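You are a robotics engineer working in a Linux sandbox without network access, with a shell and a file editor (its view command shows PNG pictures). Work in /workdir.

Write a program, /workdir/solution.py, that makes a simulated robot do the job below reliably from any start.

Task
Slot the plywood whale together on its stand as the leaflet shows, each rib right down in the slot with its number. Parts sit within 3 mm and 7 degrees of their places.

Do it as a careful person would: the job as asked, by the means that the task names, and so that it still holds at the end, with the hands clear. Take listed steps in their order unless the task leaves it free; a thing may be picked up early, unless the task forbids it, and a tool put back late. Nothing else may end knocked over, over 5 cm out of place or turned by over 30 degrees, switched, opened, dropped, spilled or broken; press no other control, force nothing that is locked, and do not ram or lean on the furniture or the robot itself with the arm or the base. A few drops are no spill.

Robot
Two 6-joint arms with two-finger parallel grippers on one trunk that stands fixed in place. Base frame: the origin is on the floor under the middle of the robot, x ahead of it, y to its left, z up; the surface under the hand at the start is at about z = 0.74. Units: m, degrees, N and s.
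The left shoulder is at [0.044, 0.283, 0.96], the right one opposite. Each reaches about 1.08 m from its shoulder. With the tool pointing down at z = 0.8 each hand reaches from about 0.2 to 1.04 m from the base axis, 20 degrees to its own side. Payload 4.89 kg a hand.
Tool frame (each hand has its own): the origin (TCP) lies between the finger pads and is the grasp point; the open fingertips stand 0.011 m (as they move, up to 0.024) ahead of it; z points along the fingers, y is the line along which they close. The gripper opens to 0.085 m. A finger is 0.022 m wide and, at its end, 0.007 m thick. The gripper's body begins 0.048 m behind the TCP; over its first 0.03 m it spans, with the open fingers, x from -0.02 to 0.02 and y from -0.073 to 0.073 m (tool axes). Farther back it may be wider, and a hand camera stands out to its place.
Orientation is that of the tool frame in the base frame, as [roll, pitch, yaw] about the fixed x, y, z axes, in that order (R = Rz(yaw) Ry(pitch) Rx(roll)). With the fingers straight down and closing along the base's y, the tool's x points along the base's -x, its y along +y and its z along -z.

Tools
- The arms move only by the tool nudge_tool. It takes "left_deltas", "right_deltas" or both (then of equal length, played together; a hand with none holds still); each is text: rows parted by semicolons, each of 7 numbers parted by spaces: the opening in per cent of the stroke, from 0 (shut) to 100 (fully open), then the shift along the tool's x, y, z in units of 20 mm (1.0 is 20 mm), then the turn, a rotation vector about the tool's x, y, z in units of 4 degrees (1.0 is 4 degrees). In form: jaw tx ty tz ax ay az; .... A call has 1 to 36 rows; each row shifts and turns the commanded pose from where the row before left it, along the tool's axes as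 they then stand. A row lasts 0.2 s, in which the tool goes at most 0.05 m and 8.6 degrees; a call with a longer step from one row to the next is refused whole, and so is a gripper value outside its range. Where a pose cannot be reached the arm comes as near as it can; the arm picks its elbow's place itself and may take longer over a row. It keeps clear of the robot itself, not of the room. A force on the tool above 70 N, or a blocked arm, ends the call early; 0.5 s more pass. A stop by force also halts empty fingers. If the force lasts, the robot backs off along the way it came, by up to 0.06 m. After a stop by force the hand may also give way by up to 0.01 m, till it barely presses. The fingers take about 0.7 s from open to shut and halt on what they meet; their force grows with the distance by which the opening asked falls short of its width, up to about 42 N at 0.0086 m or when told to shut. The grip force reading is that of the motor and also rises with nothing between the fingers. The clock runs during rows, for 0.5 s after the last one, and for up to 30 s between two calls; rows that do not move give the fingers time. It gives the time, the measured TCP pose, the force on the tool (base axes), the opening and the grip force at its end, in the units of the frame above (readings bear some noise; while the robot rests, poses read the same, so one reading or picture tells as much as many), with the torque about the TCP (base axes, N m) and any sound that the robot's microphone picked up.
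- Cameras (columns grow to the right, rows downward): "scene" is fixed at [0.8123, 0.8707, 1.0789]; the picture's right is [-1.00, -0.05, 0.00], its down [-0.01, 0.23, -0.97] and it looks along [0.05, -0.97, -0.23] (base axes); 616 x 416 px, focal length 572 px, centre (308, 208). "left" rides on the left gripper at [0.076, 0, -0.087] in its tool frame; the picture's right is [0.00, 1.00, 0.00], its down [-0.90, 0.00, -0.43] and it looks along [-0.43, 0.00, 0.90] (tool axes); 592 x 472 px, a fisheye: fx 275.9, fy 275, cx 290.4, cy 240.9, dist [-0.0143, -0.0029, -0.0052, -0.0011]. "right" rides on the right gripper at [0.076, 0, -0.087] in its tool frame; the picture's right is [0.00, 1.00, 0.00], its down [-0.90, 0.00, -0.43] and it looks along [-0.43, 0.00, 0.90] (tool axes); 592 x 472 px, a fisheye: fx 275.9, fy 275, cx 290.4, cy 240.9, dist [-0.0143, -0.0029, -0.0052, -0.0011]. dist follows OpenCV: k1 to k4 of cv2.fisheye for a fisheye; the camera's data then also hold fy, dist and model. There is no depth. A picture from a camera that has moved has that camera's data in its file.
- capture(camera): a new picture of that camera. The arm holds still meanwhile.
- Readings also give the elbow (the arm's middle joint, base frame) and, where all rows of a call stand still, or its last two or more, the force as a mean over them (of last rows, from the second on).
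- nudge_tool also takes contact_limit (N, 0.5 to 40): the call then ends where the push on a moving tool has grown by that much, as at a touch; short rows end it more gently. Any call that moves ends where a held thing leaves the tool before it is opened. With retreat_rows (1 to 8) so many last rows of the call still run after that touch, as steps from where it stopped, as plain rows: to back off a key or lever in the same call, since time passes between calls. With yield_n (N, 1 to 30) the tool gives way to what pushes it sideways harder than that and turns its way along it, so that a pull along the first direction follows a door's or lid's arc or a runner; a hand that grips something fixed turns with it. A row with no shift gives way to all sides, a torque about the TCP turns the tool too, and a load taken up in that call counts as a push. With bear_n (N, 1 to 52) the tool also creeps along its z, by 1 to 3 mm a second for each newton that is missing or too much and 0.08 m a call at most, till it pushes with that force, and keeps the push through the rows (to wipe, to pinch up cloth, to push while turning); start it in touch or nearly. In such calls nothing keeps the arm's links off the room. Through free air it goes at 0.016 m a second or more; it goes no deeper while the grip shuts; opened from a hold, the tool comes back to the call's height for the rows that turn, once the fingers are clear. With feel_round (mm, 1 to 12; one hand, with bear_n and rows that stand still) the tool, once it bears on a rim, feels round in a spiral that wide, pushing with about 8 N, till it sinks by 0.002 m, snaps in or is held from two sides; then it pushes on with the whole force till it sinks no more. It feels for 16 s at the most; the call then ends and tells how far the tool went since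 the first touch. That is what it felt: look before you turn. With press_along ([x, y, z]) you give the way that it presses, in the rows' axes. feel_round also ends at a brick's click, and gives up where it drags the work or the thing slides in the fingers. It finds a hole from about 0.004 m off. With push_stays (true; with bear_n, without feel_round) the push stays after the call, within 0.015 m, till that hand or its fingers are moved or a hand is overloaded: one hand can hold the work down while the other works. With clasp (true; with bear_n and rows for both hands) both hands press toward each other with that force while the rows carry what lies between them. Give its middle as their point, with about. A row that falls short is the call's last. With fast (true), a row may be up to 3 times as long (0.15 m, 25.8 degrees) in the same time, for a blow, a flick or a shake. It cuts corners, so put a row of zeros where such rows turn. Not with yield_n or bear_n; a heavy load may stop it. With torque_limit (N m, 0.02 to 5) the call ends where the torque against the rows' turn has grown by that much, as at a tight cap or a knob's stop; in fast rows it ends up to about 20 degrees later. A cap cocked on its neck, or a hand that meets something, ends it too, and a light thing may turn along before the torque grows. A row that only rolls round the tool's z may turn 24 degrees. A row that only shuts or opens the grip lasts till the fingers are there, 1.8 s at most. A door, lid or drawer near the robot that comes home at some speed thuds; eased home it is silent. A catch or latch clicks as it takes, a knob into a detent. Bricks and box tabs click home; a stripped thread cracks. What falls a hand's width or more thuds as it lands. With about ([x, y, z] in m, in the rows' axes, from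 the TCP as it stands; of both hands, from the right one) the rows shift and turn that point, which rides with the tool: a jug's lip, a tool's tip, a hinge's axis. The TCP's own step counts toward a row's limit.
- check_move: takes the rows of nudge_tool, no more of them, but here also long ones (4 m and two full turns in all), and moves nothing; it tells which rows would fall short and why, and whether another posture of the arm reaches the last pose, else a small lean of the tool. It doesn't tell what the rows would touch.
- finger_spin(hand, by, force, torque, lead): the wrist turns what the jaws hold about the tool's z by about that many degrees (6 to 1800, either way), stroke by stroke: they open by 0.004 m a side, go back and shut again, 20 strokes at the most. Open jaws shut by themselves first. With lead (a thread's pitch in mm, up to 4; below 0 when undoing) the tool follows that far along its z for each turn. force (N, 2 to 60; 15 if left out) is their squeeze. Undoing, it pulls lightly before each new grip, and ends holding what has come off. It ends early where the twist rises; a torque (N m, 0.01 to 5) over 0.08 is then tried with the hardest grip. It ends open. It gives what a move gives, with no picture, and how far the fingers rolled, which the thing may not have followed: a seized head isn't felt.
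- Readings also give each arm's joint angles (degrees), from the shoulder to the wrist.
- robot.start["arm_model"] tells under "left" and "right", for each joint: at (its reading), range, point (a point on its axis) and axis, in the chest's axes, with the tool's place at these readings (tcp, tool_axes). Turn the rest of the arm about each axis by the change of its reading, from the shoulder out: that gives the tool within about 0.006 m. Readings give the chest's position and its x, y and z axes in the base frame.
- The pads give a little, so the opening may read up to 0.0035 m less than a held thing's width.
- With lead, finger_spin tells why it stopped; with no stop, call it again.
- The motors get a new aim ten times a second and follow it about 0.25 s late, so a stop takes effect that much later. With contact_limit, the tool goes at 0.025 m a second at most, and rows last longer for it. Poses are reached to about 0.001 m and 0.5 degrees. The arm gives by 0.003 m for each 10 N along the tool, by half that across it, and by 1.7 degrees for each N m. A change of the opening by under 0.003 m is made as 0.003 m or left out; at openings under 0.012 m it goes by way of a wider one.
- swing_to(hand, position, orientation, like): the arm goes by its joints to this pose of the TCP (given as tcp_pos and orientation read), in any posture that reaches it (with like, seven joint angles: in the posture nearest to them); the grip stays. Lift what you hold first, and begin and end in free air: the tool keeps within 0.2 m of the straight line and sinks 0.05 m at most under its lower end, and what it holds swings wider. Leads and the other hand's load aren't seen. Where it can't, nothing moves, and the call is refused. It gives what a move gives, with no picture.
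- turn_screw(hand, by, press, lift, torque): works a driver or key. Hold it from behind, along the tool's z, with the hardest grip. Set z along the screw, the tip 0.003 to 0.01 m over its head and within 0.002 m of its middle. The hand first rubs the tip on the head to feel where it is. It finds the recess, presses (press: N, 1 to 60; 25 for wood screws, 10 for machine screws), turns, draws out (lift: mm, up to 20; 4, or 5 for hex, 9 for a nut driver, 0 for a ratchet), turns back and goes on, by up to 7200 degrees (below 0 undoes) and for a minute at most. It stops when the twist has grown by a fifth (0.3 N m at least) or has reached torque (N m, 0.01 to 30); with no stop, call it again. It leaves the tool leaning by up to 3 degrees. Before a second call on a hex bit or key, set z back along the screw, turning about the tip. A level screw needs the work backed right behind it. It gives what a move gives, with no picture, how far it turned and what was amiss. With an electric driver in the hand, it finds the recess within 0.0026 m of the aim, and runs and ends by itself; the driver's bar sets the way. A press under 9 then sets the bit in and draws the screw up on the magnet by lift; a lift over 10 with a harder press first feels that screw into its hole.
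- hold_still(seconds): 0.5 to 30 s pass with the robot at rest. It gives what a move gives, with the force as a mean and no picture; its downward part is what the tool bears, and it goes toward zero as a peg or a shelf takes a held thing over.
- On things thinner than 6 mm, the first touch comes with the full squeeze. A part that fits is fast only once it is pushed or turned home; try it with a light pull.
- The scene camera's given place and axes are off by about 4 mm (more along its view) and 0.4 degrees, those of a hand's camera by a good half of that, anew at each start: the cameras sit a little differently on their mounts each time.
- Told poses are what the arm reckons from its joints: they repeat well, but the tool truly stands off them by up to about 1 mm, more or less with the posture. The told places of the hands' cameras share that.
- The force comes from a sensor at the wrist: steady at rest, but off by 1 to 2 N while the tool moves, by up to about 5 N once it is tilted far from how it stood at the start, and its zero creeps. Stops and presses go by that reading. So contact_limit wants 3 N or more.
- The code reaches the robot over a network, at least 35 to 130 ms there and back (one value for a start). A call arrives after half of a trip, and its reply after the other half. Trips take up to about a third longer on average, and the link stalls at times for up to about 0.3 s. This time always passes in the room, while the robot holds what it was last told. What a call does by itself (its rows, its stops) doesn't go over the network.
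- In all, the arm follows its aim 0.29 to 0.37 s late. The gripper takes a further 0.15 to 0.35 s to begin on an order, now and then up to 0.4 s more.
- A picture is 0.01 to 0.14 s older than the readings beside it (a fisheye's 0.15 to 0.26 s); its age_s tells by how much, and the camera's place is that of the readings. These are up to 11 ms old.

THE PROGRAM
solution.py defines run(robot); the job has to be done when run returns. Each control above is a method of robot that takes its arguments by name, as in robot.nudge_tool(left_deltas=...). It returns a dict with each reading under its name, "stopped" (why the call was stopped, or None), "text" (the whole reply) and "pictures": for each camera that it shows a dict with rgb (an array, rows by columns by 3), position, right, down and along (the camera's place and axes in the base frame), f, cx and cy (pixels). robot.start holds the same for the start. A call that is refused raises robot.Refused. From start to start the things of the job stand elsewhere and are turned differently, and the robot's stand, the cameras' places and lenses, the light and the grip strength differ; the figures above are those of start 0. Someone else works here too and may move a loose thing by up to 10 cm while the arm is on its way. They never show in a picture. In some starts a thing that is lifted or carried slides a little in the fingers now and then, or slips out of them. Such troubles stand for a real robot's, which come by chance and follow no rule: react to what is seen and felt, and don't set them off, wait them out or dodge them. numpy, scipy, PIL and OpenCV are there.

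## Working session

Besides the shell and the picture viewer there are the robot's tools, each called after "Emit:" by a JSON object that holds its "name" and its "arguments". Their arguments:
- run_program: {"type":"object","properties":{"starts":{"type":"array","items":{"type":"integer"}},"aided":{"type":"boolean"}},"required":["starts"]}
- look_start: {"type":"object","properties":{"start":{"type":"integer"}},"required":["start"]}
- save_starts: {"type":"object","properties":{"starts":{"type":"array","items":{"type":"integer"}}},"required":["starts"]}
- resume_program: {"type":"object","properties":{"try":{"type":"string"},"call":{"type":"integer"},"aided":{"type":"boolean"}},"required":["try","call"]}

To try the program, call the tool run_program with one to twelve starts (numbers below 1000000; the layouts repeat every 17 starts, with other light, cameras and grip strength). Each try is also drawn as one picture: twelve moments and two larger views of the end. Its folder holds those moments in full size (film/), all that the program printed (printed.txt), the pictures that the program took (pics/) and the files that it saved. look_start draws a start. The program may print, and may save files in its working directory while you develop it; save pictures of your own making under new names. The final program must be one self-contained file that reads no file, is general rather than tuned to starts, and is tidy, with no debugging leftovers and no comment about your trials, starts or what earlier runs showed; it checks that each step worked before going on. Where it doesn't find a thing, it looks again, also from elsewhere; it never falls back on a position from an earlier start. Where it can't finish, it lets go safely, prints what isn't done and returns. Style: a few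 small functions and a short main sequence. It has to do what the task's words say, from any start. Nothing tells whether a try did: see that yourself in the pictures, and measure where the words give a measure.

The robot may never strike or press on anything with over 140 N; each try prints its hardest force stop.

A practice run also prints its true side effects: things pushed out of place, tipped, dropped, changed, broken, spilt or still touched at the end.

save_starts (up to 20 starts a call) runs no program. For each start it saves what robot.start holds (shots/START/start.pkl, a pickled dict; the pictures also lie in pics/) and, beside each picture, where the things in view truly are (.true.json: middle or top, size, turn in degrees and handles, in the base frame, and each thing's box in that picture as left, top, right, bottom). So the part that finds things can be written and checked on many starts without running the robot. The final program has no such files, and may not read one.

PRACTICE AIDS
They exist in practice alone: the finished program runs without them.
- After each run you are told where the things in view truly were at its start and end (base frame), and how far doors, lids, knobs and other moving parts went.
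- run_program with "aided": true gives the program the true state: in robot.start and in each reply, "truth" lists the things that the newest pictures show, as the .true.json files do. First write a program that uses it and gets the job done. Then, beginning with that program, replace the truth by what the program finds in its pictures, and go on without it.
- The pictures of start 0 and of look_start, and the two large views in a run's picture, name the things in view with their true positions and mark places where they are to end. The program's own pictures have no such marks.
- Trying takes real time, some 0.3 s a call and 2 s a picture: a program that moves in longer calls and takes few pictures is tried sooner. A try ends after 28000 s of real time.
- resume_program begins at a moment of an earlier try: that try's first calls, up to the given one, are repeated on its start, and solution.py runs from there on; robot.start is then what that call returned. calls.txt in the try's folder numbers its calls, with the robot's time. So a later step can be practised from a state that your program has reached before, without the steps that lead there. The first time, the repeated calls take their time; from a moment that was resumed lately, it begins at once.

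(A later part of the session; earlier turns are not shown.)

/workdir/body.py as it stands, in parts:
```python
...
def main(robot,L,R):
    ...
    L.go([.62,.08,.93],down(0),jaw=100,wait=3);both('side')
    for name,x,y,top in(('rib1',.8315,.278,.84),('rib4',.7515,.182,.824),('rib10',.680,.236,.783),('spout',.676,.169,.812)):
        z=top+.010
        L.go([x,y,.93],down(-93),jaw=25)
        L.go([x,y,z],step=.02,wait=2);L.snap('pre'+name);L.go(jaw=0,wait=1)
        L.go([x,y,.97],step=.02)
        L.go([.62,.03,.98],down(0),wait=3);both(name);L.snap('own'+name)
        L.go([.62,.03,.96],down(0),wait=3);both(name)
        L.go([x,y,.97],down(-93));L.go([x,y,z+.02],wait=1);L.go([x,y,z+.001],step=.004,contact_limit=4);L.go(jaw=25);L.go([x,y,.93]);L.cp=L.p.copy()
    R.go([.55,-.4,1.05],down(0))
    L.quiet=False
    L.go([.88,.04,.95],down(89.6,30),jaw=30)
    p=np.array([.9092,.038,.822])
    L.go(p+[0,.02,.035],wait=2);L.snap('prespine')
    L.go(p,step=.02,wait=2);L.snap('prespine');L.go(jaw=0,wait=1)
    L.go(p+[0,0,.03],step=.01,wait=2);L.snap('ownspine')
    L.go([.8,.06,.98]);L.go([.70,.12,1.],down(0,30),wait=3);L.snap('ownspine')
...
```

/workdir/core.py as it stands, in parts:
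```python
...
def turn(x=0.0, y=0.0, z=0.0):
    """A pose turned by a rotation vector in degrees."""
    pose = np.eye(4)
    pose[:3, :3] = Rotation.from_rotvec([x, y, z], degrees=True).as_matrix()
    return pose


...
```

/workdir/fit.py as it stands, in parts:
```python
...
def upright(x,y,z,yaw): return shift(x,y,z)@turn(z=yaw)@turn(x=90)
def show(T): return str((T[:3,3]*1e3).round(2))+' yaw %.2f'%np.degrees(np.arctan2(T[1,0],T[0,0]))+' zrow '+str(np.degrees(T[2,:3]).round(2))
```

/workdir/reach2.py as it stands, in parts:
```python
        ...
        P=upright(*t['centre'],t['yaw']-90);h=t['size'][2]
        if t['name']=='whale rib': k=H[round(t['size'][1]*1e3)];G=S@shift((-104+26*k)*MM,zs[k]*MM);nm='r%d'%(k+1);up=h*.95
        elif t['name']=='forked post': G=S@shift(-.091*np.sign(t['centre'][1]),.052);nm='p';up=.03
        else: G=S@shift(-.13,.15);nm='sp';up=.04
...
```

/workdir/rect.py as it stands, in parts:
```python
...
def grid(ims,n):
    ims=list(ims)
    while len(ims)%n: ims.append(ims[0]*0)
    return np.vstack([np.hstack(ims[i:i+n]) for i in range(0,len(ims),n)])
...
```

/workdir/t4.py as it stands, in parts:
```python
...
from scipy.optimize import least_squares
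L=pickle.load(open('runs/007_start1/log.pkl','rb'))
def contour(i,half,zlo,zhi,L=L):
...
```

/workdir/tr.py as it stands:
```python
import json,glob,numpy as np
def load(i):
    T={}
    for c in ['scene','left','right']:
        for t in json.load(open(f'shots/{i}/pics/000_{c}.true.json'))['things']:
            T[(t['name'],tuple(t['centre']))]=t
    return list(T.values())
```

View /workdir/start0/pics/000_scene.png

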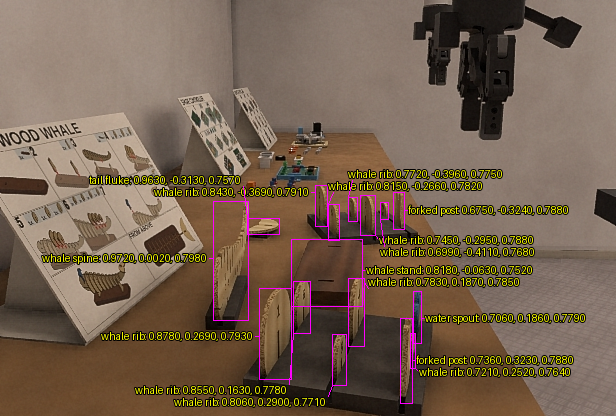

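View /workdir/start0/pics/000_left.png

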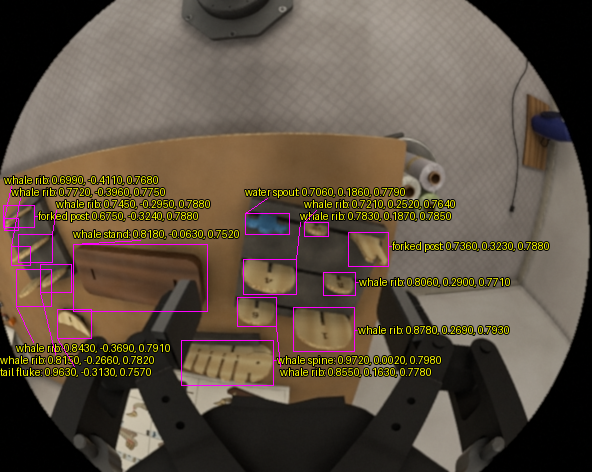

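View /workdir/start0/pics/000_right.png

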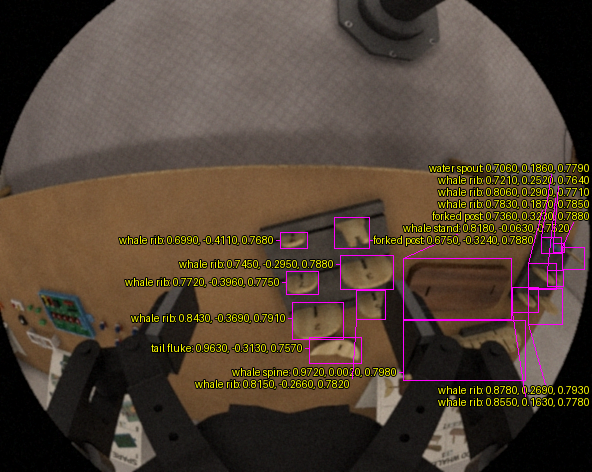

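```bash
cd /workdir; python -c "
import models as M,numpy as np,pickle
np.set_printoptions(precision=1,suppress=True,linewidth=200)
print([tuple(np.round(p,1).tolist()) for p in M.spine])
from tr import load
for i in range(17):
    s=pickle.load(open(f'shots/{i}/start.pkl','rb'))
    T=load(i);g=lambda n:[(t['centre'][:2],t['yaw']) for t in T if t['name']==n]
    print(i,np.round(s['pictures']['scene']['position'],2).tolist(),g('whale stand'),g('whale spine'),g('tail fluke'),np.round(s['left_tcp_pos'],2).tolist(),np.round(s['right_tcp_pos'],2).tolist())
print(s.keys()); print(s['arm_model']['left']['range'])
"
```

```text
[(-167.9, 21.5), (-166.1, 7.6), (-161.5, -5.2), (-153.9, -15.8), (-143.5, -23.2), (-131.2, -27.6), (-111.1, -30.1), (-95.5, -30.7), (-93.7, -24.6), (-94.1, 1.0), (-87.9, 1.1), (-87.5, -24.3), (-85.6, -30.7), (-61.0, -30.9), (-21.0, -28.8), (18.8, -25.2), (48.7, -21.2), (68.5, -17.1), (86.3, -12.7), (88.3, -7.1), (88.2, -1.1), (94.4, -1.0), (94.5, -6.8), (96.1, -9.7), (117.7, -1.5), (137.3, 6.5), (156.8, 16.5), (174.3, 27.5), (187.7, 40.2), (196.0, 52.6), (201.4, 64.9), (201.2, 67.9), (196.2, 68.0), (195.9, 77.7), (193.8, 81.6), (180.0, 81.3), (177.9, 77.7), (178.2, 67.7), (171.2, 67.9), (168.6, 60.2), (163.0, 52.9), (155.3, 45.5), (145.6, 40.5), (135.8, 38.0), (134.0, 31.9), (134.1, 20.3), (127.8, 20.0), (127.7, 31.5), (125.8, 36.4), (109.8, 35.4), (107.9, 30.0), (108.1, 14.0), (101.8, 13.6), (101.7, 29.7), (99.8, 34.6), (83.7, 33.7), (81.9, 28.6), (82.1, 9.6), (75.8, 9.3), (75.6, 28.3), (73.7, 33.8), (57.8, 33.9), (56.0, 28.8), (56.1, 7.2), (49.9, 6.9), (49.7, 28.4), (47.8, 34.8), (31.6, 36.5), (29.8, 31.4), (30.0, 7.4), (23.7, 7.1), (23.5, 31.1), (21.6, 38.5), (5.8, 41.2), (4.0, 36.1), (4.2, 9.0), (-2.1, 8.7), (-2.3, 35.7), (-4.2, 43.1), (-20.4, 46.3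), (-22.2, 41.2), (-22.0, 11.9), (-28.3, 11.5), (-28.5, 40.9), (-30.4, 49.3), (-46.6, 52.4), (-48.4, 47.3), (-48.2, 14.8), (-54.5, 14.5), (-54.7, 47.0), (-56.6, 55.9), (-72.6, 58.6), (-74.5, 53.5), (-74.2, 17.9), (-80.5, 17.6), (-80.7, 53.1), (-82.7, 61.6), (-98.7, 63.7), (-100.5, 58.6), (-100.2, 20.1), (-106.5, 19.8), (-106.8, 58.3), (-108.7, 65.7), (-126.2, 64.8), (-128.0, 57.7), (-127.9, 46.2), (-134.2, 45.8), (-134.3, 57.3), (-136.2, 62.3), (-145.8, 58.8), (-155.4, 51.2), (-162.9, 40.8), (-166.8, 30.6)]
0 [0.81, 0.87, 1.08] [([0.818, -0.063], -94.0)] [([0.972, 0.002], -87.0)] [([0.963, -0.313], -13.0)] [0.65, 0.22, 1.02] [0.59, -0.42, 1.06]
1 [0.64, -0.99, 1.32] [([0.807, -0.068], -84.0)] [([0.909, -0.015], -90.0)] [([0.957, -0.387], 0.0)] [0.55, 0.13, 1.03] [0.49, -0.35, 1.07]
2 [0.05, 1.06, 1.23] [([0.828, -0.021], -79.0)] [([1.008, -0.035], -78.0)] [([1.052, -0.334], -30.0)] [0.55, 0.13, 1.02] [0.61, -0.32, 1.01]
3 [-0.03, 0.93, 1.27] [([0.763, 0.004], -68.0)] [([0.961, -0.048], -89.0)] [([0.946, -0.349], -2.0)] [0.54, 0.14, 1.04] [0.6, -0.31, 1.09]
4 [0.77, 0.77, 1.22] [([0.85, -0.111], -107.0)] [([0.984, -0.109], -90.0)] [([1.069, -0.42], 14.0)] [0.66, 0.17, 0.99] [0.54, -0.35, 1.06]
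5 [0.65, -1.25, 1.46] [([0.832, 0.028], -90.0)] [([0.953, 0.056], -87.0)] [([0.887, -0.349], 4.0)] [0.53, 0.19, 1.07] [0.61, -0.34, 1.01]
6 [0.62, -0.98, 1.11] [([0.778, -0.079], -78.0)] [([0.95, -0.025], -84.0)] [([0.928, -0.36], -2.0)] [0.6, 0.06, 1.02] [0.66, -0.46, 0.99]
7 [0.34, 0.76, 1.24] [([0.743, -0.018], -70.0)] [([0.944, 0.077], -93.0)] [([0.957, -0.358], -24.0)] [0.6, 0.14, 1.07] [0.53, -0.28, 1.09]
8 [0.37, 0.78, 1.16] [([0.844, 0.052], -97.0)] [([0.977, 0.091], -96.0)] [([1.018, -0.213], -6.0)] [0.53, 0.18, 1.02] [0.69, -0.38, 1.05]
9 [0.17, -0.64, 1.18] [([0.758, 0.006], -71.0)] [([0.966, 0.01], -87.0)] [([0.984, -0.318], 1.0)] [0.64, 0.15, 1.02] [0.57, -0.32, 1.06]
10 [-0.05, 0.87, 1.14] [([0.798, -0.043], -76.0)] [([0.965, 0.023], -79.0)] [([0.963, -0.292], 13.0)] [0.55, 0.1, 1.06] [0.64, -0.33, 1.08]
11 [0.54, 0.87, 1.18] [([0.76, 0.037], -73.0)] [([0.939, 0.107], -90.0)] [([1.045, -0.169], 23.0)] [0.54, 0.15, 1.08] [0.69, -0.37, 1.0]
12 [0.08, 0.86, 1.25] [([0.873, -0.108], -88.0)] [([0.975, -0.059], -93.0)] [([1.068, -0.439], -6.0)] [0.55, 0.11, 1.05] [0.66, -0.46, 1.04]
13 [0.37, -0.86, 1.16] [([0.847, -0.05], -92.0)] [([0.99, -0.074], -90.0)] [([0.952, -0.388], 23.0)] [0.61, 0.1, 1.06] [0.57, -0.4, 1.08]
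14 [0.31, -0.76, 1.11] [([0.796, 0.113], -68.0)] [([0.955, 0.139], -94.0)] [([0.898, -0.181], 23.0)] [0.62, 0.26, 1.03] [0.54, -0.16, 1.04]
15 [0.67, 0.89, 1.29] [([0.832, 0.041], -101.0)] [([1.02, -0.001], -89.0)] [([0.957, -0.289], -7.0)] [0.52, 0.21, 1.06] [0.51, -0.23, 1.05]
16 [0.52, 0.89, 1.08] [([0.856, 0.044], -93.0)] [([0.97, 0.089], -97.0)] [([0.994, -0.255], -5.0)] [0.54, 0.17, 1.03] [0.7, -0.32, 1.03]
dict_keys(['stopped', 'text', 'clock', 'left_tcp_pos', 'left_orientation', 'left_wrist_force', 'left_moment', 'left_width', 'left_grip_force', 'left_joint angles', 'left_elbow', 'right_tcp_pos', 'right_orientation', 'right_wrist_force', 'right_moment', 'right_width', 'right_grip_force', 'right_joint angles', 'right_elbow', 'chest position', 'chest axes', 'pictures', 'arm_model'])
[[-170.0, 170.0], [-95.0, 112.0], [0.0, 0.0], [2.0, 164.0], [-66.0, 273.0], [-170.0, 170.0], [-175.0, 175.0]]
```

```bash
cd /workdir; python -c "
import cv2,numpy as np
from rect import grid
ims=[cv2.resize(cv2.imread(f'shots/{i}/pics/000_{c}.png'),None,fx=.55,fy=.55,interpolation=cv2.INTER_AREA) for i in (1,2,4,8,11,12,13,16) for c in ('left','right')]
cv2.imwrite('v/a.png',grid(ims,4))"
```

```text
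(no output)
```

View /workdir/v/a.png

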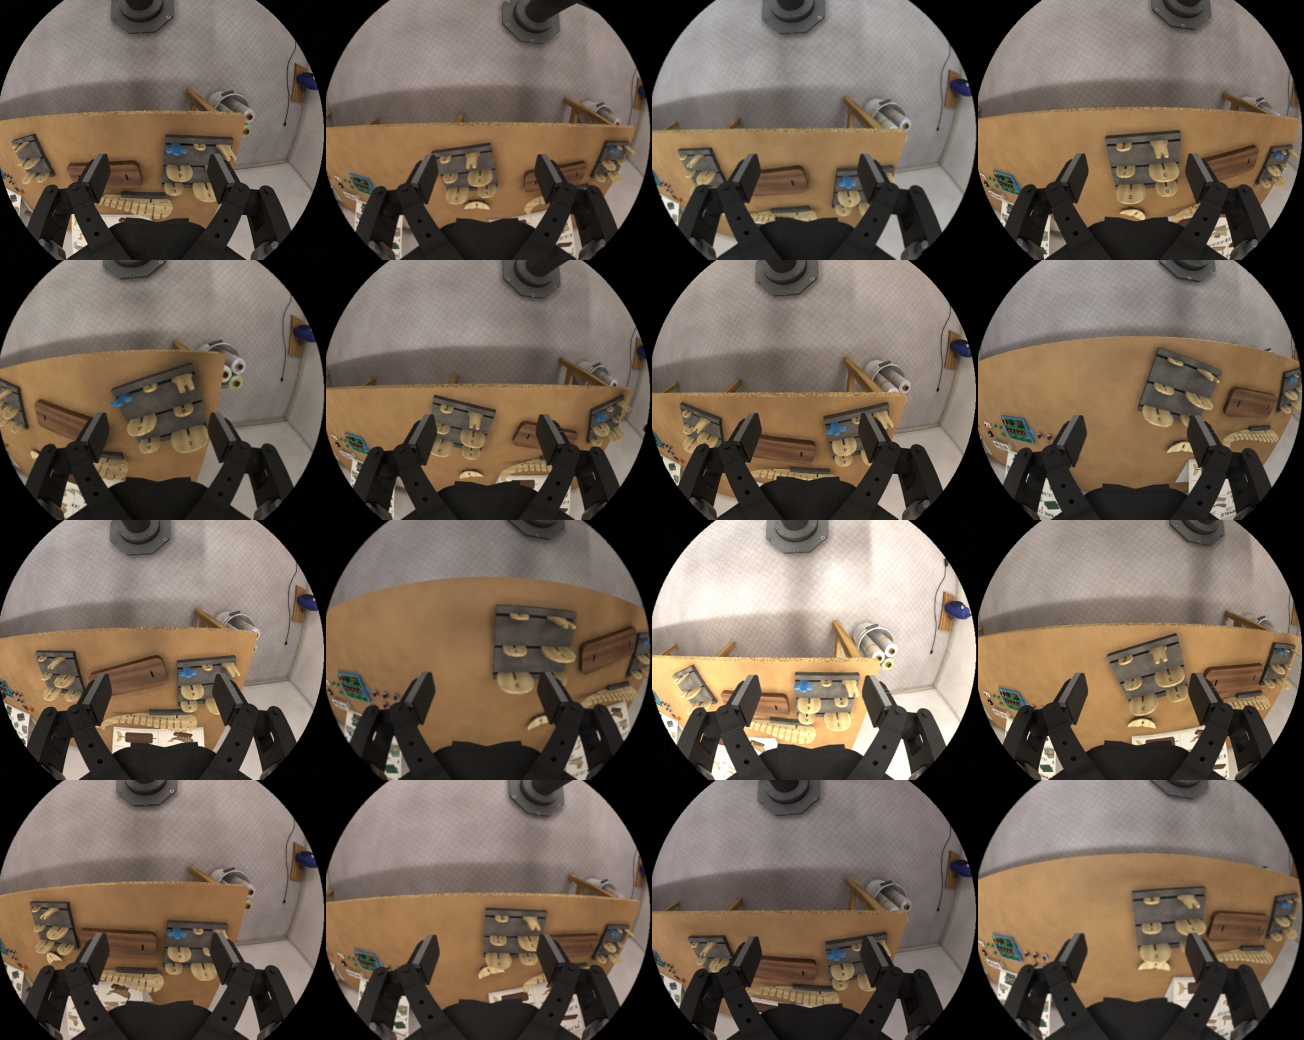

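```bash
mkdir -p /workdir/src && cd /workdir/src && cat > a_geom.py <<'EOF'
"""Slot the plywood whale together on its stand.

Every thing is modelled as a flat outline with a thickness. The hand cameras find the things by colour and
then fit these models to the edges in their pictures. One hand carries a part over its place, both cameras
measure part and place together, and the part is lowered by feel. Poses are 4 x 4 matrices in metres;
outlines and small steps are in millimetres and degrees.
"""
import functools
import itertools

import cv2
import numpy as np
from numpy.linalg import inv, norm
from scipy.ndimage import gaussian_filter1d
from scipy.spatial.transform import Rotation

MM = 1e-3
TABLE = 0.74


class Trouble(Exception):
    """A step did not work out."""


# ---------------------------------------------------------------- poses

def shift(x=0.0, y=0.0, z=0.0):
    """A pose shifted by millimetres."""
    pose = np.eye(4)
    pose[:3, 3] = x * MM, y * MM, z * MM
    return pose


def turn(x=0.0, y=0.0, z=0.0):
    """A pose turned by a rotation vector in degrees."""
    pose = np.eye(4)
    pose[:3, :3] = cv2.Rodrigues(np.radians([x, y, z], dtype=float))[0]
    return pose


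def nudged(pose, step):
    """The pose shifted and turned about its own origin, by a step in the outer axes."""
    return shift(*(pose[:3, 3] / MM + step[:3])) @ turn(*step[3:]) @ shift(*-pose[:3, 3] / MM) @ pose


def offset(start, goal):
    """The step from one pose to another, in the axes of the first."""
    pose = inv(start) @ goal
    return np.r_[pose[:3, 3] / MM, Rotation.from_matrix(pose[:3, :3]).as_rotvec(degrees=True)]


def near(pose, other, distance, angle):
    step = offset(pose, other)
    return norm(step[:3]) < distance and norm(step[3:]) < angle


def apply(pose, points):
    return points @ pose[:3, :3].T + pose[:3, 3]


def unit(vectors):
    return vectors / (norm(vectors, axis=-1, keepdims=True) + 1e-12)


def heading(direction):
    return np.degrees(np.arctan2(direction[1], direction[0]))


# ---------------------------------------------------------------- shapes

class Plate:
    """An outline in the x-y plane, with holes, drawn out to both sides along z."""

    CELL, RIM = 0.25 * MM, 40 * MM

    def __init__(self, outline, thick=6.0, holes=(), creases=False, spacing=2.0):
        loops = [np.array(loop, float) * MM for loop in (outline, *holes)]
        self.half = thick * MM / 2
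        self.low, self.high = np.r_[loops[0].min(0), -self.half], np.r_[loops[0].max(0), self.half]
        self.centre, self.radius = (self.low + self.high) / 2, norm(self.high - self.low) / 2
        self.corner = self.low[:2] - self.RIM
        mask = np.zeros(((self.high - self.low + 2 * self.RIM)[1::-1] / self.CELL).astype(int), np.uint8)
        cv2.fillPoly(mask, [np.int32((loop - self.corner) / self.CELL * 16) for loop in loops], 1, shift=4)
        self.field = (cv2.distanceTransform(1 - mask, cv2.DIST_L2, 5)
                      - cv2.distanceTransform(mask, cv2.DIST_L2, 5)) * self.CELL
        rows = list(self.edges(loops[0], 1, creases, spacing * MM))
        rows += [row for loop in loops[1:] for row in self.edges(loop, -1, True, MM)]
        self.points, self.along, self.face_a, self.face_b, self.crease = map(np.array, zip(*rows))

    def edges(self, loop, sense, creases, spacing):
        """Edge points: place, direction, the two faces' normals, and if the edge shows between those faces."""
        z = np.array([0, 0, 1.0])
        loop = np.c_[loop, np.zeros(len(loop))]
        sides = np.roll(loop, -1, 0) - loop
        outward = np.cross(unit(sides), z) * sense * np.sign(np.cross(loop, sides)[:, 2].sum())

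        def shares(length):
            count = int(np.ceil(length / spacing))
            return (np.arange(count) + 0.5) / count

        for k, (corner, side) in enumerate(zip(loop, sides)):
            for share, face in itertools.product(shares(norm(side)), (z, -z)):
                yield corner + share * side + face * self.half, unit(side), face, outward[k], creases
            if outward[k - 1] @ side < 0:
                sharp = creases and outward[k - 1] @ outward[k] < 0.5
                for share in shares(2 * self.half):
                    yield corner + z * self.half * (2 * share - 1), z, outward[k - 1], outward[k], sharp

    def flat_distance(self, points):
        """How far points lie outside the outline; below zero inside it."""
        cells = ((points[..., :2] - self.corner) / self.CELL + 0.5).astype(int)
        rows, columns = self.field.shape
        return self.field[cells[..., 1].clip(0, rows - 1), cells[..., 0].clip(0, columns - 1)]

    def distance(self, points):
        flat, deep = self.flat_distance(points), abs(points[..., 2]) - self.half
        return np.where((flat > 0) & (deep > 0), np.hypot(flat, deep), np.maximum(flat, deep))

    def hit(self, eye, rays):
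        """How far each ray goes till it enters the plate; infinite if it misses."""
        ends = (np.array([self.low, self.high])[:, None] - eye) / (rays + 1e-12)
        enter, leave = np.maximum(ends.min(0).max(1), 30 * MM), ends.max(0).min(1)
        depth = np.full(len(rays), np.inf)
        through = np.flatnonzero(leave > enter)
        if len(through):
            steps = enter[through, None] + (leave - enter)[through, None] * np.linspace(0.001, 0.999, 32)
            inside = self.flat_distance(eye + steps[..., None] * rays[through, None]) < 0
            depth[through] = np.where(inside, steps, np.inf).min(1)
        return depth


def gap(shapes, others):
    """The least distance in mm, up to 40, between two lists of (plate, pose)."""
    least = Plate.RIM
    for (a, pose_a), (b, pose_b) in itertools.product(shapes, others):
        if norm(apply(pose_a, a.centre) - apply(pose_b, b.centre)) - a.radius - b.radius < least:
            relative = inv(pose_a) @ pose_b
            least = min(least, a.distance(apply(relative, b.points)).min(),
                        b.distance(apply(inv(relative), a.points)).min())
    return least / MM


class Thing:
    """Something with a pose, which rides on its base: a rib on a rack, a hand or the spine."""

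    def __init__(self, name, plate=None, base=None, local=None):
        self.name, self.plate, self.base, self.local = name, plate, base, local

    @property
    def pose(self):
        return self.base.pose @ self.local if self.base else self.local

    @property
    def shape(self):
        return self.plate, self.pose

    def rides_on(self, other):
        return self is other or bool(self.base and self.base.rides_on(other))

    def hand_to(self, base):
        self.base, self.local = base, inv(base.pose) @ self.pose if base else self.pose


# ---------------------------------------------------------------- the kit's outlines

def mirrored(half):
    return [*half, *[(-x, y) for x, y in half[::-1] if x]]


def box(left, right, bottom, top):
    return [(left, bottom), (right, bottom), (right, top), (left, top)]


def slot(x, end, first, second):
    """A slot for 6 mm ply with a chamfered mouth, whose lips lie at the heights first and second."""
    way = np.sign(first - end)
    neck = way * min(way * first, way * second) - way * 4.8
    return [(x + way * dx, y) for dx, y in
            ((5.1, first), (3.15, neck), (3.15, end), (-3.15, end), (-3.15, neck), (-5.1, second))]


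def rib_outline(width, height):
    """The origin is the end of the slot."""
    angles = np.radians(np.arange(-90, 91, 6))
    xs = width / 2 * np.cos(angles).clip(1e-9) ** 0.84
    ys = height * (0.535 * np.sign(angles) * abs(np.sin(angles)) ** 0.84 - 0.035)
    bottom = -height / 2
    return mirrored([(3.15, 0), (3.15, bottom + 4.5), (5.2, bottom), (max(np.interp(bottom, ys, xs), 5.5), bottom),
                     *[(x, y) for x, y in zip(xs[:-1], ys) if y > bottom + 0.3 and x > 6], (0, -bottom)])


def stand_outline():
    angles = np.radians(np.arange(0, 91, 15))
    corner = np.c_[115 + 20 * np.cos(angles), 32 + 20 * np.sin(angles)]
    return np.r_[corner, corner[::-1] * [-1, 1], -corner, corner[::-1] * [1, -1]]


def grooved(half_width, grooves):
    """The section of a rack; the origin is on the floor of the grooves."""
    cuts = [(x + dx, y) for x in grooves[::-1] for dx, y in ((3.3, 14), (3.3, 0), (-3.3, 0), (-3.3, 14))]
    return [(-half_width, -6), (half_width, -6), (half_width, 14), *cuts, (-half_width, 14)]


RIB_SIZES = [(96, 94), (89, 90), (81.5, 85), (74, 78), (67, 71), (60, 64), (53, 58), (46, 51), (39, 44), (32, 37)]
# The spine's slots from the head on, the spout's first: place, end, and the heights of the two lips.
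SLOTS = [(-131.1, 46.0, 65.3, 62.8), (-103.4, 20.0, 64.4, 66.2), (-77.4, 17.7, 59.3, 62.3), (-51.4, 14.6, 53.1, 56.6),
         (-25.2, 11.7, 47.0, 50.0), (1.0, 8.8, 41.9, 43.8), (26.9, 7.2, 37.2, 39.2), (53.0, 7.0, 34.6, 35.5),
         (79.0, 9.4, 34.4, 34.5), (105.0, 13.8, 36.1, 35.3), (131.0, 20.1, 38.7, 37.1)]
POST_AT, NOTCH_HEIGHT, TENON_AT = 91, 57, (187.1, 67.8)
SPINE = [(-167.9, 21.5), (-166.1, 7.6), (-161.5, -5.2), (-153.9, -15.8), (-143.5, -23.2), (-131.2, -27.6),
         (-111.1, -30.1), *slot(-POST_AT, 0, -30.7, -30.7), (-61, -30.9), (-21, -28.8), (18.8, -25.2),
         (48.7, -21.2), (68.5, -17.1), *slot(POST_AT, 0, -12.7, -9.7), (117.7, -1.5), (137.3, 6.5), (156.8, 16.5),
         (174.3, 27.5), (187.7, 40.2), (196, 52.6), (201.4, 64.9), (201.2, 67.8), (196.1, 67.8), (196.1, 77.7),
         (194, 81.6), (180.2, 81.6), (178.1, 77.7), (178.1, 67.8), (171.2, 67.8), (168.6, 60.2), (163, 52.9),
         (155.3, 45.5), (145.6, 40.5), *[point for cut in SLOTS[::-1] for point in slot(*cut)],
         (-145.8, 58.8), (-155.4, 51.2), (-162.9, 40.8), (-166.8, 30.6)]
POST = mirrored([(12, -15), (12, 0), (23, 0), (23, 5), (16, 21), (14, 66), (12, 70), (5, 70), (3.15, 65), (3.15, 57)])
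SPOUT = mirrored([(3.15, 0), (3.15, -8.3), (5.3, -12.9), (11.8, -12.9), (11, 13), (11.4, 19.7), (12.4, 24.1),
                  (14.9, 26.5), (19, 27.6), (21.4, 27.1), (24.3, 24.3), (25.8, 24.2), (27.9, 27.8), (27.9, 33.1),
                  (25, 38.4), (21.1, 41.5), (18.5, 41.7), (12.3, 39.9), (10, 40.1), (7, 47), (0, 53)])
FLUKE = mirrored([(0, -21), (10, -19.8), (20, -15.7), (30, -10), (40, -1), (48, 10), (53, 20), (56, 37), (45, 32),
                  (34, 29), (20, 28), (12, 26.3), (0, 20.5)])
GROOVES = (-75, 0, 75)
EOF
cat > b_vision.py <<'EOF'


# ---------------------------------------------------------------- fitting outlines to pictures

class View(Thing):
    """A fisheye picture, with the pose of its camera and the shapes of the hands at that moment."""

    def __init__(self, picture, tool, mount, hands):
        super().__init__("view", None, Thing("tool", local=tool), mount)
        self.picture, self.hands = picture, hands
        self.rgb = picture["rgb"].astype(np.float32)
        self.middle, self.focal = np.array([picture["cx"], picture["cy"]]), np.array([picture["f"], picture["fy"]])

    def project(self, points):
        own = apply(inv(self.pose), points)
        across = np.hypot(own[..., 0], own[..., 1]) + 1e-12
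        angle = np.minimum(np.arctan2(across, own[..., 2]), 1.35)
        scale = angle * np.polyval([*self.picture["dist"][::-1], 1], angle ** 2) / across
        return own[..., :2] * scale[..., None] * self.focal + self.middle

    def shows(self, pixels):
        inside = (pixels > 5) & (pixels < np.array(self.rgb.shape[1::-1]) - 6)
        return inside.all(-1) & (norm(pixels - self.middle, axis=-1) < 278)


def sample(image, pixels):
    """An image's values at pixel places; zero outside it."""
    flat = pixels.reshape(-1, 2).astype(np.float32)
    padded = np.resize(flat, (len(flat) // 1024 + 1, 1024, 2))
    values = cv2.remap(image, padded, None, cv2.INTER_LINEAR).reshape(-1, *image.shape[2:])
    return values[:len(flat)].reshape(*pixels.shape[:-1], *image.shape[2:])


def hidden(eye, points, shapes, slack):
    """Which points lie more than slack behind any of the shapes."""
    rays, reach = unit(points - eye), norm(points - eye, axis=1)
    covered = np.zeros(len(points), bool)
    for plate, pose in shapes:
        covered |= plate.hit(apply(inv(pose), eye), rays @ pose[:3, :3]) < reach - slack
    return covered


def seen_edges(view, thing, scene):
    """The thing's edge points that show: places, pixels, normals in the picture, and pixels per metre along those."""
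    plate, pose, eye = thing.plate, thing.pose, view.pose[:3, 3]
    sight = unit(apply(inv(pose), eye) - plate.points)
    a, b = (sight * plate.face_a).sum(1), (sight * plate.face_b).sum(1)
    chosen = ((a * b < 0) | (plate.crease & (a > 0) & (b > 0))) & (abs((sight * plate.along).sum(1)) < 0.95)
    points, along = apply(pose, plate.points[chosen]), plate.along[chosen] @ pose[:3, :3].T
    across = unit(np.cross(along, points - eye))
    across *= np.sign((across @ pose[:3, :3] * (plate.face_a + plate.face_b)[chosen]).sum(1))[:, None]
    pixels = view.project(points)
    others = view.hands + [other.shape for other in scene if other is not thing]
    margin = across * norm(points - eye, axis=1)[:, None] * 0.008
    good = view.shows(pixels) & ~hidden(eye, points + 0.5 * MM * across, [thing.shape] + others, 1.5 * MM)
    for side in (margin, -margin):
        good[good] = ~hidden(eye, (points + side)[good], others, 5 * MM)
    points, pixels, along, across = points[good], pixels[good], along[good], across[good]
    normals = unit(view.project(points + along * 1e-5) - pixels)[:, ::-1] * [1, -1]
    slopes = ((view.project(points[:, None] + np.eye(3) * 1e-5) - pixels[:, None]) * normals[:, None]).sum(2) / 1e-5
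    outward = np.sign((slopes * across).sum(1))[:, None]
    return points, pixels, normals * outward, slopes * outward


def edge_offsets(view, pixels, normals, span):
    """For each edge point the likeliest edge within span: its offset in pixels and a weight for its strength."""
    steps = np.arange(-span - 2, span + 2.1, 0.5)
    tangents = normals[:, ::-1] * [1, -1]
    spots = (pixels[:, None, None] + steps[:, None, None] * normals[:, None, None]
             + np.array([-1.5, 0, 1.5])[:, None] * tangents[:, None, None])
    strength = norm(gaussian_filter1d(sample(view.rgb, spots).mean(2), 1.6, axis=1, order=1), axis=2)
    before, here, after, steps = strength[:, 3:-5], strength[:, 4:-4], strength[:, 5:-3], steps[4:-4]
    score = here * ((here >= before) & (here > after)) * np.exp(-2 * (steps / span) ** 2)
    at = np.arange(len(score)), score.argmax(1)
    fine = 0.25 * (before[at] - after[at]) / np.minimum(before[at] - 2 * here[at] + after[at], -1e-6)
    return steps[at[1]] + fine.clip(-0.25, 0.25), (score[at] > 0) * here[at] ** 2 / (here[at] ** 2 + 4)


def levers(node, points, slopes):
    """Pixels by which edge points move for each mm and degree that the node is nudged."""
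    axes = node.base.pose[:3, :3] if node.base else np.eye(3)
    return np.c_[slopes @ axes * MM, np.radians(np.cross(points - node.pose[:3, 3], slopes) @ axes)]


def fit(views, things, scene, freedoms, spans=(8, 6, 4, 3, 2, 2)):
    """Nudge groups of things and views, each within its spread, till the things' edges match the pictures."""
    stiffness = np.diag(1 / np.square([spread for _, spread in freedoms]).ravel())
    total = np.zeros(len(stiffness))
    for span in spans:
        rows, misses, weights = [], [], []
        for view, thing in itertools.product(views, things):
            points, pixels, normals, slopes = seen_edges(view, thing, scene)
            miss, weight = edge_offsets(view, pixels, normals, span)
            row = np.zeros((len(points), len(freedoms), 6))
            for k, (nodes, _) in enumerate(freedoms):
                for node in nodes:
                    if node is view or thing.rides_on(node):
                        row[:, k] += levers(node, points, -slopes if node is view else slopes)
            rows.append(row.reshape(-1, len(total)))
            misses.append(miss)
            weights.append(weight)
        rows, misses, weights = map(np.concatenate, (rows, misses, weights))
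        step = np.zeros(len(total))
        for _ in range(6):
            trust = 0.5 * weights / (1 + (4 * (misses - rows @ step) / span) ** 2) ** 2
            step = np.linalg.solve(rows.T * trust @ rows + stiffness, rows.T * trust @ misses - stiffness @ total)
        total += step
        for (nodes, _), share in zip(freedoms, step.reshape(-1, 6)):
            for node in nodes:
                node.local = nudged(node.local, share)


def match(views, thing, scene):
    """The share of the thing's visible edge points that lie on an edge in the pictures."""
    hits = []
    for view in views:
        _, pixels, normals, _ = seen_edges(view, thing, scene)
        miss, weight = edge_offsets(view, pixels, normals, 3)
        hits.extend(weight * (abs(miss) < 1))
    return np.sum(hits) / max(len(hits), 25)
EOF
cat > c_arm.py <<'EOF'


# ---------------------------------------------------------------- the arms

DOWN = turn(y=180)
MOUNT = shift(75.7, 0, -87.3) @ turn(y=-25.5) @ turn(z=90)
SIDEWAYS = turn(z=90) @ turn(x=90)
STROKE = 85.3


def tip_ahead(width):
    """How far the fingertips stand ahead of the TCP at this opening."""
    return 24 - 13 * (width / STROKE) ** 2.5


@functools.lru_cache(None)
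def hand_plates(width):
    """The gripper at this opening, as (plate, pose in the tool frame)."""
    half, tip = width / 2, tip_ahead(width)
    finger = [(half + x, tip + z) for x, z in ((0, 0), (7, 0), (7, -6), (13, -6), (13, -38), (0, -38))]
    links = [(0, -45), (0.45 * half, -45), (half, tip - 38), (half + 14, tip - 36), (half + 31, tip - 44),
             (64 + half / 5, -62), (64 + half / 5, -92)]
    return [(Plate(finger, 22), SIDEWAYS), (Plate([(-x, z) for x, z in finger], 22), SIDEWAYS),
            (Plate(mirrored(links), 38, spacing=4), SIDEWAYS),
            (Plate(box(-58, 40, -260, -80), 80, spacing=6), turn(x=90)),
            (Plate(box(40, 98, -125, -78), 50, spacing=6), turn(x=90))]


def hand_shapes(pose, width):
    return [(plate, pose @ local) for plate, local in hand_plates(round(width))]


def swing_and_yaw(pose):
    """The tool's lean from straight down as a rotation vector, and its yaw."""
    axis = np.cross([0, 0, -1], pose[:3, 2])
    swing = unit(axis) * np.degrees(np.arctan2(norm(axis), -pose[2, 2]))
    return np.r_[swing[:2], heading((turn(*-swing) @ pose @ DOWN)[:3, 0])]


def between(start, goal, stride=30.0):
    """Poses from start to goal, at most stride mm apart; the yaw never passes through the back."""
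    a, b = (np.r_[pose[:3, 3] / MM, swing_and_yaw(pose)] for pose in (start, goal))
    count = int(np.ceil(max(norm((b - a)[:3]) / stride, norm((b - a)[3:]) / min(stride / 4, 7), 1e-6)))
    return [shift(*c[:3]) @ turn(*c[3:5]) @ turn(z=c[5]) @ DOWN for c in np.linspace(a, b, count + 1)[1:]]


class Arm(Thing):
    """One arm. Its pose is the measured TCP, and aim is the commanded one."""

    def __init__(self, robot, side):
        super().__init__(side)
        self.robot, self.sign = robot, 1 if side == "left" else -1
        self.shoulder = np.array(robot.start["chest position"]) + [0.06, 0.42 * self.sign, 0]
        self.camera = Thing("camera", None, self, MOUNT)
        self.read(robot.start)
        self.aim, self.jaw, self.other = self.pose, STROKE, None

    def read(self, reply):
        self.local = shift(*np.divide(reply[self.name + "_tcp_pos"], MM))
        self.local[:3, :3] = Rotation.from_euler("xyz", reply[self.name + "_orientation"], degrees=True).as_matrix()
        self.force, self.width = np.array(reply[self.name + "_wrist_force"]), reply[self.name + "_width"] / MM

    def spare_reach(self, pose):
        """How many mm the arm could stretch beyond this pose; below zero if it cannot take the pose."""
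        wrist = pose[:3, 3] - 0.242 * pose[:3, 2] - self.shoulder
        azimuth = np.radians(heading(wrist)) + self.sign * np.arcsin(0.134 / max(norm(wrist[:2]), 0.2))
        normal = np.array([-np.sin(azimuth), np.cos(azimuth), 0])
        link = unit(np.cross(pose[:3, 2], normal))
        forearm_end = wrist - 0.1 * link
        stretch = np.hypot(forearm_end @ [np.cos(azimuth), np.sin(azimuth), 0], forearm_end[2])
        roll = heading([pose[:3, 1] @ np.cross(link, pose[:3, 2]), pose[:3, 1] @ link])
        if abs(roll) > 160 or abs(pose[:3, 2] @ normal) > 0.96 or stretch < 0.25:
            return -1000
        return (0.817 - stretch) / MM

    def move(self, *goals, stride=30.0, rest=0, **options):
        """Go straight through the goals. Tells why the arm stopped early, if it did."""
        rows = []
        for goal in goals:
            rows += [np.zeros(6)] * (2 if rows else 0)
            for pose in between(self.aim, goal, stride):
                rows.append(offset(self.aim, pose) / [20, 20, 20, 4, 4, 4])
                self.aim = pose
        rows += [np.zeros(6)] * rest
        for first in range(0, len(rows), 36):
            text = "; ".join(" ".join(f"{value:.5f}" for value in (100 * self.jaw / STROKE, *row))
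                             for row in rows[first:first + 36])
            reply = self.robot.nudge_tool(**{self.name + "_deltas": text}, **options)
            self.read(reply)
            if reply["stopped"] or not near(self.aim, self.pose, 8, 4):
                self.aim = self.pose
                return reply["stopped"] or "fell short"
        return None

    def set_jaw(self, width):
        self.jaw = width
        self.move(rest=1)

    def look(self):
        picture = self.robot.capture(camera=self.name)["pictures"][self.name]
        axes, tool = np.array([picture["right"], picture["down"], picture["along"]]).T, self.pose.copy()
        tool[:3, :3] = Rotation.from_matrix(axes @ MOUNT[:3, :3].T).as_matrix()
        hands = [shape for arm in (self, self.other) for shape in hand_shapes(arm.pose, arm.width)]
        return View(picture, tool, self.camera.local, hands)

    def looking_at(self, point, azimuth, elevation, distance):
        """The tool pose from which the camera sees the point well clear of the fingers."""
        line = shift(*np.divide(point, MM)) @ turn(z=azimuth) @ turn(y=elevation)
        return line @ shift(x=-distance) @ turn(y=75) @ turn(z=-90) @ turn(z=180) @ inv(MOUNT)
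EOF
cat > ../build.sh <<'EOF'
#!/bin/sh
cd /workdir && cat src/[a-z]_*.py > whale.py && python -c "import whale"
EOF
chmod +x ../build.sh; cd ..; ./build.sh; python -c "
from whale import *
import pickle,kin,time
np.set_printoptions(precision=3,suppress=True,linewidth=200)
class R: start=pickle.load(open('shots/0/start.pkl','rb'))
a=Arm(R,'left');p=R.start['pictures']['left']
print(a.camera.pose);print(p['right'],p['down'],p['along'],p['position'])
T=a.looking_at([.8,0,.76],0,55,300);print(T,swing_and_yaw(T),a.spare_reach(T),kin.ik('left',T[:3,3],T[:3,:3]))
print(T@MOUNT)
T=a.looking_at([.8,0,.76],-90,35,300);print(T,swing_and_yaw(T),a.spare_reach(T),kin.ik('left',T[:3,3],T[:3,:3]))
t=time.time();hand_plates(85);print(time.time()-t,[len(p.points) for p,_ in hand_plates(85)])
"
```

```text
[[ 0.     0.903  0.431  0.575]
 [ 1.     0.    -0.     0.216]
 [-0.     0.431 -0.903  1.111]
 [ 0.     0.     0.     1.   ]]
[ 0.001  1.    -0.   ] [ 0.902 -0.     0.432] [ 0.432 -0.001 -0.902] [0.576 0.217 1.111]
[[-0.91   0.     0.415  0.733]
 [-0.     1.    -0.    -0.   ]
 [-0.415 -0.    -0.91   0.958]
 [ 0.     0.     0.     1.   ]] [ -0.  -24.5   0. ] 185.8364018875428 (np.float64(0.18589342168527656), array([ 25.381,  35.886,   0.   ,  78.925, 137.19 , 100.239,  23.35 ]))
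[[-0.     0.643  0.766  0.628]
 [ 1.     0.    -0.    -0.   ]
 [-0.     0.766 -0.643  1.006]
 [ 0.     0.     0.     1.   ]]
[[-0.     1.     0.     0.8  ]
 [ 0.713  0.    -0.701  0.131]
 [-0.701 -0.    -0.713  0.923]
 [ 0.     0.     0.     1.   ]] [-44.5  -0.  -90. ] 164.7484055267039 (np.float64(0.16479055556019928), array([ -1.1  ,  42.522,   0.   ,  74.135, 115.577,  45.51 , -91.542]))
0.03388500213623047 [159, 159, 306, 244, 108]
```

```bash
cd /workdir; df -h . | tail -1; ls runs/007_start1 runs/007_start1/pics | head -20; du -sh runs; sed -i 's/ @ turn(y=75) @ turn(z=-90) @ turn(z=180) @ inv(MOUNT)/ @ turn(y=75) @ turn(z=90) @ inv(MOUNT)/' src/c_arm.py
cat > src/d_bench.py <<'EOF'


# ---------------------------------------------------------------- the bench: what is where, and the ways between

class Bench:
    """The two arms and all the things. A thing whose pose is not known is left out of the scene."""

    def __init__(self, robot):
        self.arms = self.left, self.right = Arm(robot, "left"), Arm(robot, "right")
        self.left.other, self.right.other = self.right, self.left
        self.stand = Thing("stand", Plate(stand_outline(), 24, [box(x - 3.2, x + 3.2, -12.25, 12.25)
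                                                                for x in (-POST_AT, POST_AT)], True, 3))
        self.racks = [Thing("rack", Plate(grooved(95, GROOVES), 200, creases=True, spacing=4)) for _ in range(2)]
        self.posts = [Thing(f"post {k}", Plate(POST)) for k in (1, 2)]
        self.ribs = [Thing(f"rib {k}", Plate(rib_outline(*size))) for k, size in enumerate(RIB_SIZES, 1)]
        self.spine, self.spout = Thing("spine", Plate(SPINE)), Thing("spout", Plate(SPOUT))
        self.fluke = Thing("fluke", Plate(FLUKE, holes=[box(-3.15, 3.15, -9.15, 9.15)]))
        self.holder = Thing("holder", Plate(grooved(18, [0]), 160, creases=True, spacing=4))
        self.block = Thing("block", Plate(box(-31, 31, -18, 18), 14, spacing=4))
        self.parts = [*self.posts, self.spine, *self.ribs, self.spout, self.fluke]

    @property
    def scene(self):
        things = [self.stand, *self.racks, self.holder, self.block, *self.parts]
        return [thing for thing in things if thing.local is not None]

    def room(self, arm, pose, width=None, without=()):
        """The least distance in mm from the hand at this pose, and from what it holds, to anything else."""
        moving = hand_shapes(pose, arm.jaw if width is None else width)
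        moving += [(part.plate, pose @ part.local) for part in self.scene if part.base is arm and part not in without]
        fixed = [thing.shape for thing in self.scene if thing.base is not arm and thing not in without]
        height = min(apply(at, plate.points)[:, 2].min() for plate, at in moving) - TABLE
        return min(gap(moving, fixed + hand_shapes(arm.other.pose, arm.other.width)), height / MM)

    def route(self, arm, goal):
        """Corners of a way to the goal that the arm can follow without touching anything, or None."""
        need = min(self.room(arm, arm.aim) - 2, self.room(arm, goal) - 2, 22)
        top = max(arm.aim[2, 3], goal[2, 3])

        def raised(pose, rise, back):
            inward = unit((arm.shoulder - pose[:3, 3])[:2])
            return shift(*inward * back, (top - pose[2, 3]) / MM + rise) @ pose

        detours = itertools.product((0, 40, 80, 130), (0, 60, 140), (0, 60, 140))
        ways = [[goal]] + [[raised(arm.aim, rise, a), raised(goal, rise, b), goal] for rise, a, b in detours]
        for way in ways:
            poses = [pose for a, b in zip([arm.aim] + way, way) for pose in between(a, b, 15)]
            if min(map(arm.spare_reach, poses)) > 3 and all(self.room(arm, pose) > need for pose in poses):
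                return way
        return None

    def travel(self, arm, goal):
        way = self.route(arm, goal)
        stopped = arm.move(*way, rest=1) if way else "no free way"
        if stopped:
            raise Trouble(f"the {arm.name} arm did not get there: {stopped}")

    def park(self, arm):
        home = shift(480, 430 * arm.sign, 1040) @ DOWN
        if not near(arm.aim, home, 5, 5):
            self.travel(arm, home)

    def view_of(self, arm, point, azimuth, elevation, distance):
        """A picture of the point from about this direction and distance."""
        for further, higher, aside in itertools.product((0, 40, 90), (0, 12, -12), (0, 15, -15, 35, -35)):
            pose = arm.looking_at(point, azimuth + aside, elevation + higher, distance + further)
            if arm.spare_reach(pose) > 10 and self.room(arm, pose) > 24 and self.route(arm, pose):
                self.travel(arm, pose)
                return arm.look()
        raise Trouble(f"the {arm.name} hand has no place to look from")
EOF
./build.sh
cat > dev.py <<'EOF'
"""development helpers: logging, truth, drawing"""
import sys,os,pickle,json,glob,time
sys.path.insert(0,'/workdir')
import whale as W
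from whale import *
np.set_printoptions(precision=2,suppress=True,linewidth=200)
class Proxy:
    def __init__(s,robot):
        s._r=robot;s.start=robot.start;s.Refused=robot.Refused;s.truth={};s.n=0;s.note(robot.start)
    def note(s,o):
        s.last=o
        if o.get('truth'): s.raw=o['truth']
    def __getattr__(s,k):
        f=getattr(s._r,k)
        def g(**kw):
            o=f(**kw);s.n+=1;s.note(o)
            if o.get('stopped') and 'contact_limit' not in kw: print('   #',s.n,k,'STOPPED',o['stopped'][:150])
            return o
        return g
def allthings(b): return [b.stand,*b.racks,b.holder,b.block,*b.parts]
def state(b):
    nodes=allthings(b)+list(b.arms)
    return dict(things=[(nodes.index(t.base) if t.base in nodes else None,None if t.local is None else t.local.copy()) for t in nodes],
                arms=[(a.width,a.jaw,a.aim.copy(),a.camera.local.copy()) for a in b.arms])
def restore(b,st):
    nodes=allthings(b)+list(b.arms)
    for t,(k,l) in zip(nodes,st['things']): t.base=None if k is None else nodes[k];t.local=None if l is None else l.copy()
    for a,(w,j,aim,m) in zip(b.arms,st['arms']): a.width,a.jaw,a.aim,a.camera.local=w,j,aim.copy(),m.copy()
LOG=[];B=[None]
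def instrument():
    look=W.Arm.look;init=W.Bench.__init__
    def binit(s,robot): init(s,robot);B[0]=s
    def dlook(s):
        v=look(s);r=s.robot;v.index=len(LOG)
        LOG.append(dict(side=s.name,call=r.n,pic={k:x for k,x in v.picture.items() if k!='rgb'},state=state(B[0]),truth=r.last.get('truth'),who=[f.name for f in __import__('traceback').extract_stack()[-5:-1]]))
        os.makedirs('mine',exist_ok=True);cv2.imwrite('mine/%03d.png'%v.index,v.picture['rgb'][...,::-1]);pickle.dump(LOG,open('log.pkl','wb'))
        return v
    W.Arm.look=dlook;W.Bench.__init__=binit
class Fake:
    start=pickle.load(open('/workdir/shots/0/start.pkl','rb'))
    def capture(s,camera): return {'pictures':{camera:s.pic}}
class Run:
    def __init__(s,d):
        s.dir=d if os.path.isdir(d) else sorted(glob.glob('/workdir/runs/%s*'%d))[-1]
        s.log=pickle.load(open(s.dir+'/log.pkl','rb'));s.fake=Fake();s.b=Bench(s.fake)
    def view(s,i):
        l=s.log[i];restore(s.b,l['state']);s.fake.pic=dict(l['pic'],rgb=np.ascontiguousarray(cv2.imread(s.dir+'/mine/%03d.png'%(i%len(s.log)))[...,::-1]))
        v=getattr(s.b,l['side']).look();v.side=l['side'];return v
def upright(x,y,z,yaw): return shift(x*1e3,y*1e3,z*1e3)@turn(z=yaw)@turn(x=90)
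def from_truth(b,T):
    """rough poses from a list of truth things"""
    g=lambda n:[t for t in T if t['name']==n]
    t=g('whale stand')[0];b.stand.local=shift(*np.multiply(t['centre'],1e3))@turn(z=t['yaw'])
    t=g('whale spine')[0];c=t['centre'];b.holder.local=upright(c[0],c[1],.746,t['yaw'])@shift(-78)@turn(y=90)
    b.spine.base=b.holder;b.spine.local=turn(y=-90)@shift(78-17.6,27.6)@turn(z=-3.0)
    t=g('tail fluke')[0];b.fluke.local=shift(*np.multiply(t['centre'],1e3))@turn(z=t['yaw']-90)@shift(y=-8)
    b.block.local=shift(t['centre'][0]*1e3,t['centre'][1]*1e3,747)@turn(z=t['yaw']-90)
    items=[(b.ribs[int(np.argmin([abs(t['size'][2]*1e3-h) for w,h in RIB_SIZES]))],t) for t in g('whale rib')]+[(b.spout,g('water spout')[0])]
    items+=list(zip(b.posts,sorted(g('forked post'),key=lambda t:-t['centre'][1])))
    for rack,ref,(gx,gy) in zip(b.racks,(b.ribs[3],b.ribs[2]),((0,-50),(0,49.5))):
        t=[t for p,t in items if p is ref][0];rack.local=upright(*t['centre'][:2],.746,t['yaw'])@shift(-gx,0,gy)
    for p,t in items:
        rack=min(b.racks,key=lambda r:norm(r.pose[:2,3]-t['centre'][:2]));q=apply(inv(rack.pose),np.array(t['centre']))*1e3
        p.base=rack;p.local=shift(min(GROOVES,key=lambda x:abs(x-q[0])),-p.plate.low[1]*1e3,q[2])@turn(y=-90)
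def truth_of(i):
    T={}
    for c in ['scene','left','right']:
        for t in json.load(open(f'/workdir/shots/{i%17}/pics/000_{c}.true.json'))['things']: T[(t['name'],tuple(t['centre']))]=t
    return list(T.values())
def draw(v,things,scene,k=3,crop=True,hands=False,pad=30):
    im=cv2.resize(v.picture['rgb'][...,::-1],None,fx=k,fy=k,interpolation=cv2.INTER_CUBIC);A=[np.zeros((0,2))]
    dot=lambda p,c:cv2.circle(im,tuple(np.int32(((p+.5)*k-.5)*16)),16 if k>1.6 else 8,c,-1,shift=4)
    for t in things:
        _,px,nm,_=seen_edges(v,t,scene);off,w=edge_offsets(v,px,nm,3);A.append(px)
        for p,o,ww in zip(px,off,w): dot(p,(0,255,0) if abs(o)<.8 and ww>.3 else (0,0,255))
    if hands:
        for plate,pose in v.hands:
            for p in v.project(apply(pose,plate.points)): dot(p,(255,255,0))
    A=np.vstack(A)*k
    if crop and len(A): lo=np.maximum(A.min(0)-pad,0).astype(int);hi=(A.max(0)+pad).astype(int);im=im[lo[1]:hi[1],lo[0]:hi[0]]
    return np.ascontiguousarray(im[::-1,::-1])
def sheet(ims,Wd=1900,name='/workdir/v/a.png'):
    rows=[];cur=[]
    for im in ims:
        if cur and sum(i.shape[1] for i in cur)+im.shape[1]>Wd: rows.append(cur);cur=[]
        cur.append(im)
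    rows.append(cur);out=np.zeros((sum(max(i.shape[0] for i in r) for r in rows),max(sum(i.shape[1] for i in r) for r in rows),3),np.uint8);y=0
    for r in rows:
        x=0
        for i in r: out[y:y+i.shape[0],x:x+i.shape[1]]=i;x+=i.shape[1]
        y+=max(i.shape[0] for i in r)
    cv2.imwrite(name,out)
def show(T): return str((T[:3,3]*1e3).round(1))+' yaw %.2f'%heading(T[:3,0])+' zrow '+str(np.degrees(np.arcsin(T[2,:3].clip(-1,1))).round(1))
def my_start(): return int(os.getcwd().split('start')[-1])
EOF
cat > solution.py <<'EOF'
import sys;sys.path.insert(0,'/workdir')
from dev import *
def run(robot):
    instrument();r=Proxy(robot);b=Bench(r);from_truth(b,truth_of(my_start()))
    t=time.time()
    b.park(b.right)
    for arm in b.arms:
        s=arm.sign
        b.view_of(arm,[.75,.3*s,.76],0,60,340)
        b.view_of(arm,[.97,.3*s,.76],0,55,320)
        b.view_of(arm,[.88,.05*s,.76],-10*s,50,350)
        c=b.stand.pose[:3,3]
        b.view_of(arm,c,-80*s,45,260)
        b.view_of(arm,c,0,75,220)
        b.view_of(arm,c,30*s,40,260)
        b.park(arm)
    print('time',time.time()-t,r.last['clock'],r.n)
EOF
```

```text
/dev/vda        252G  1.6G   80G   2% /
runs/007_start1:
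calls.txt
film
film.png
log.pkl
pics
printed.txt
solution.py

runs/007_start1/pics:
000_left.json
000_left.png
000_right.json
000_right.png
000_scene.json
000_scene.png
007_right.json
007_right.png
008_left.json
008_left.png
160M	runs
```

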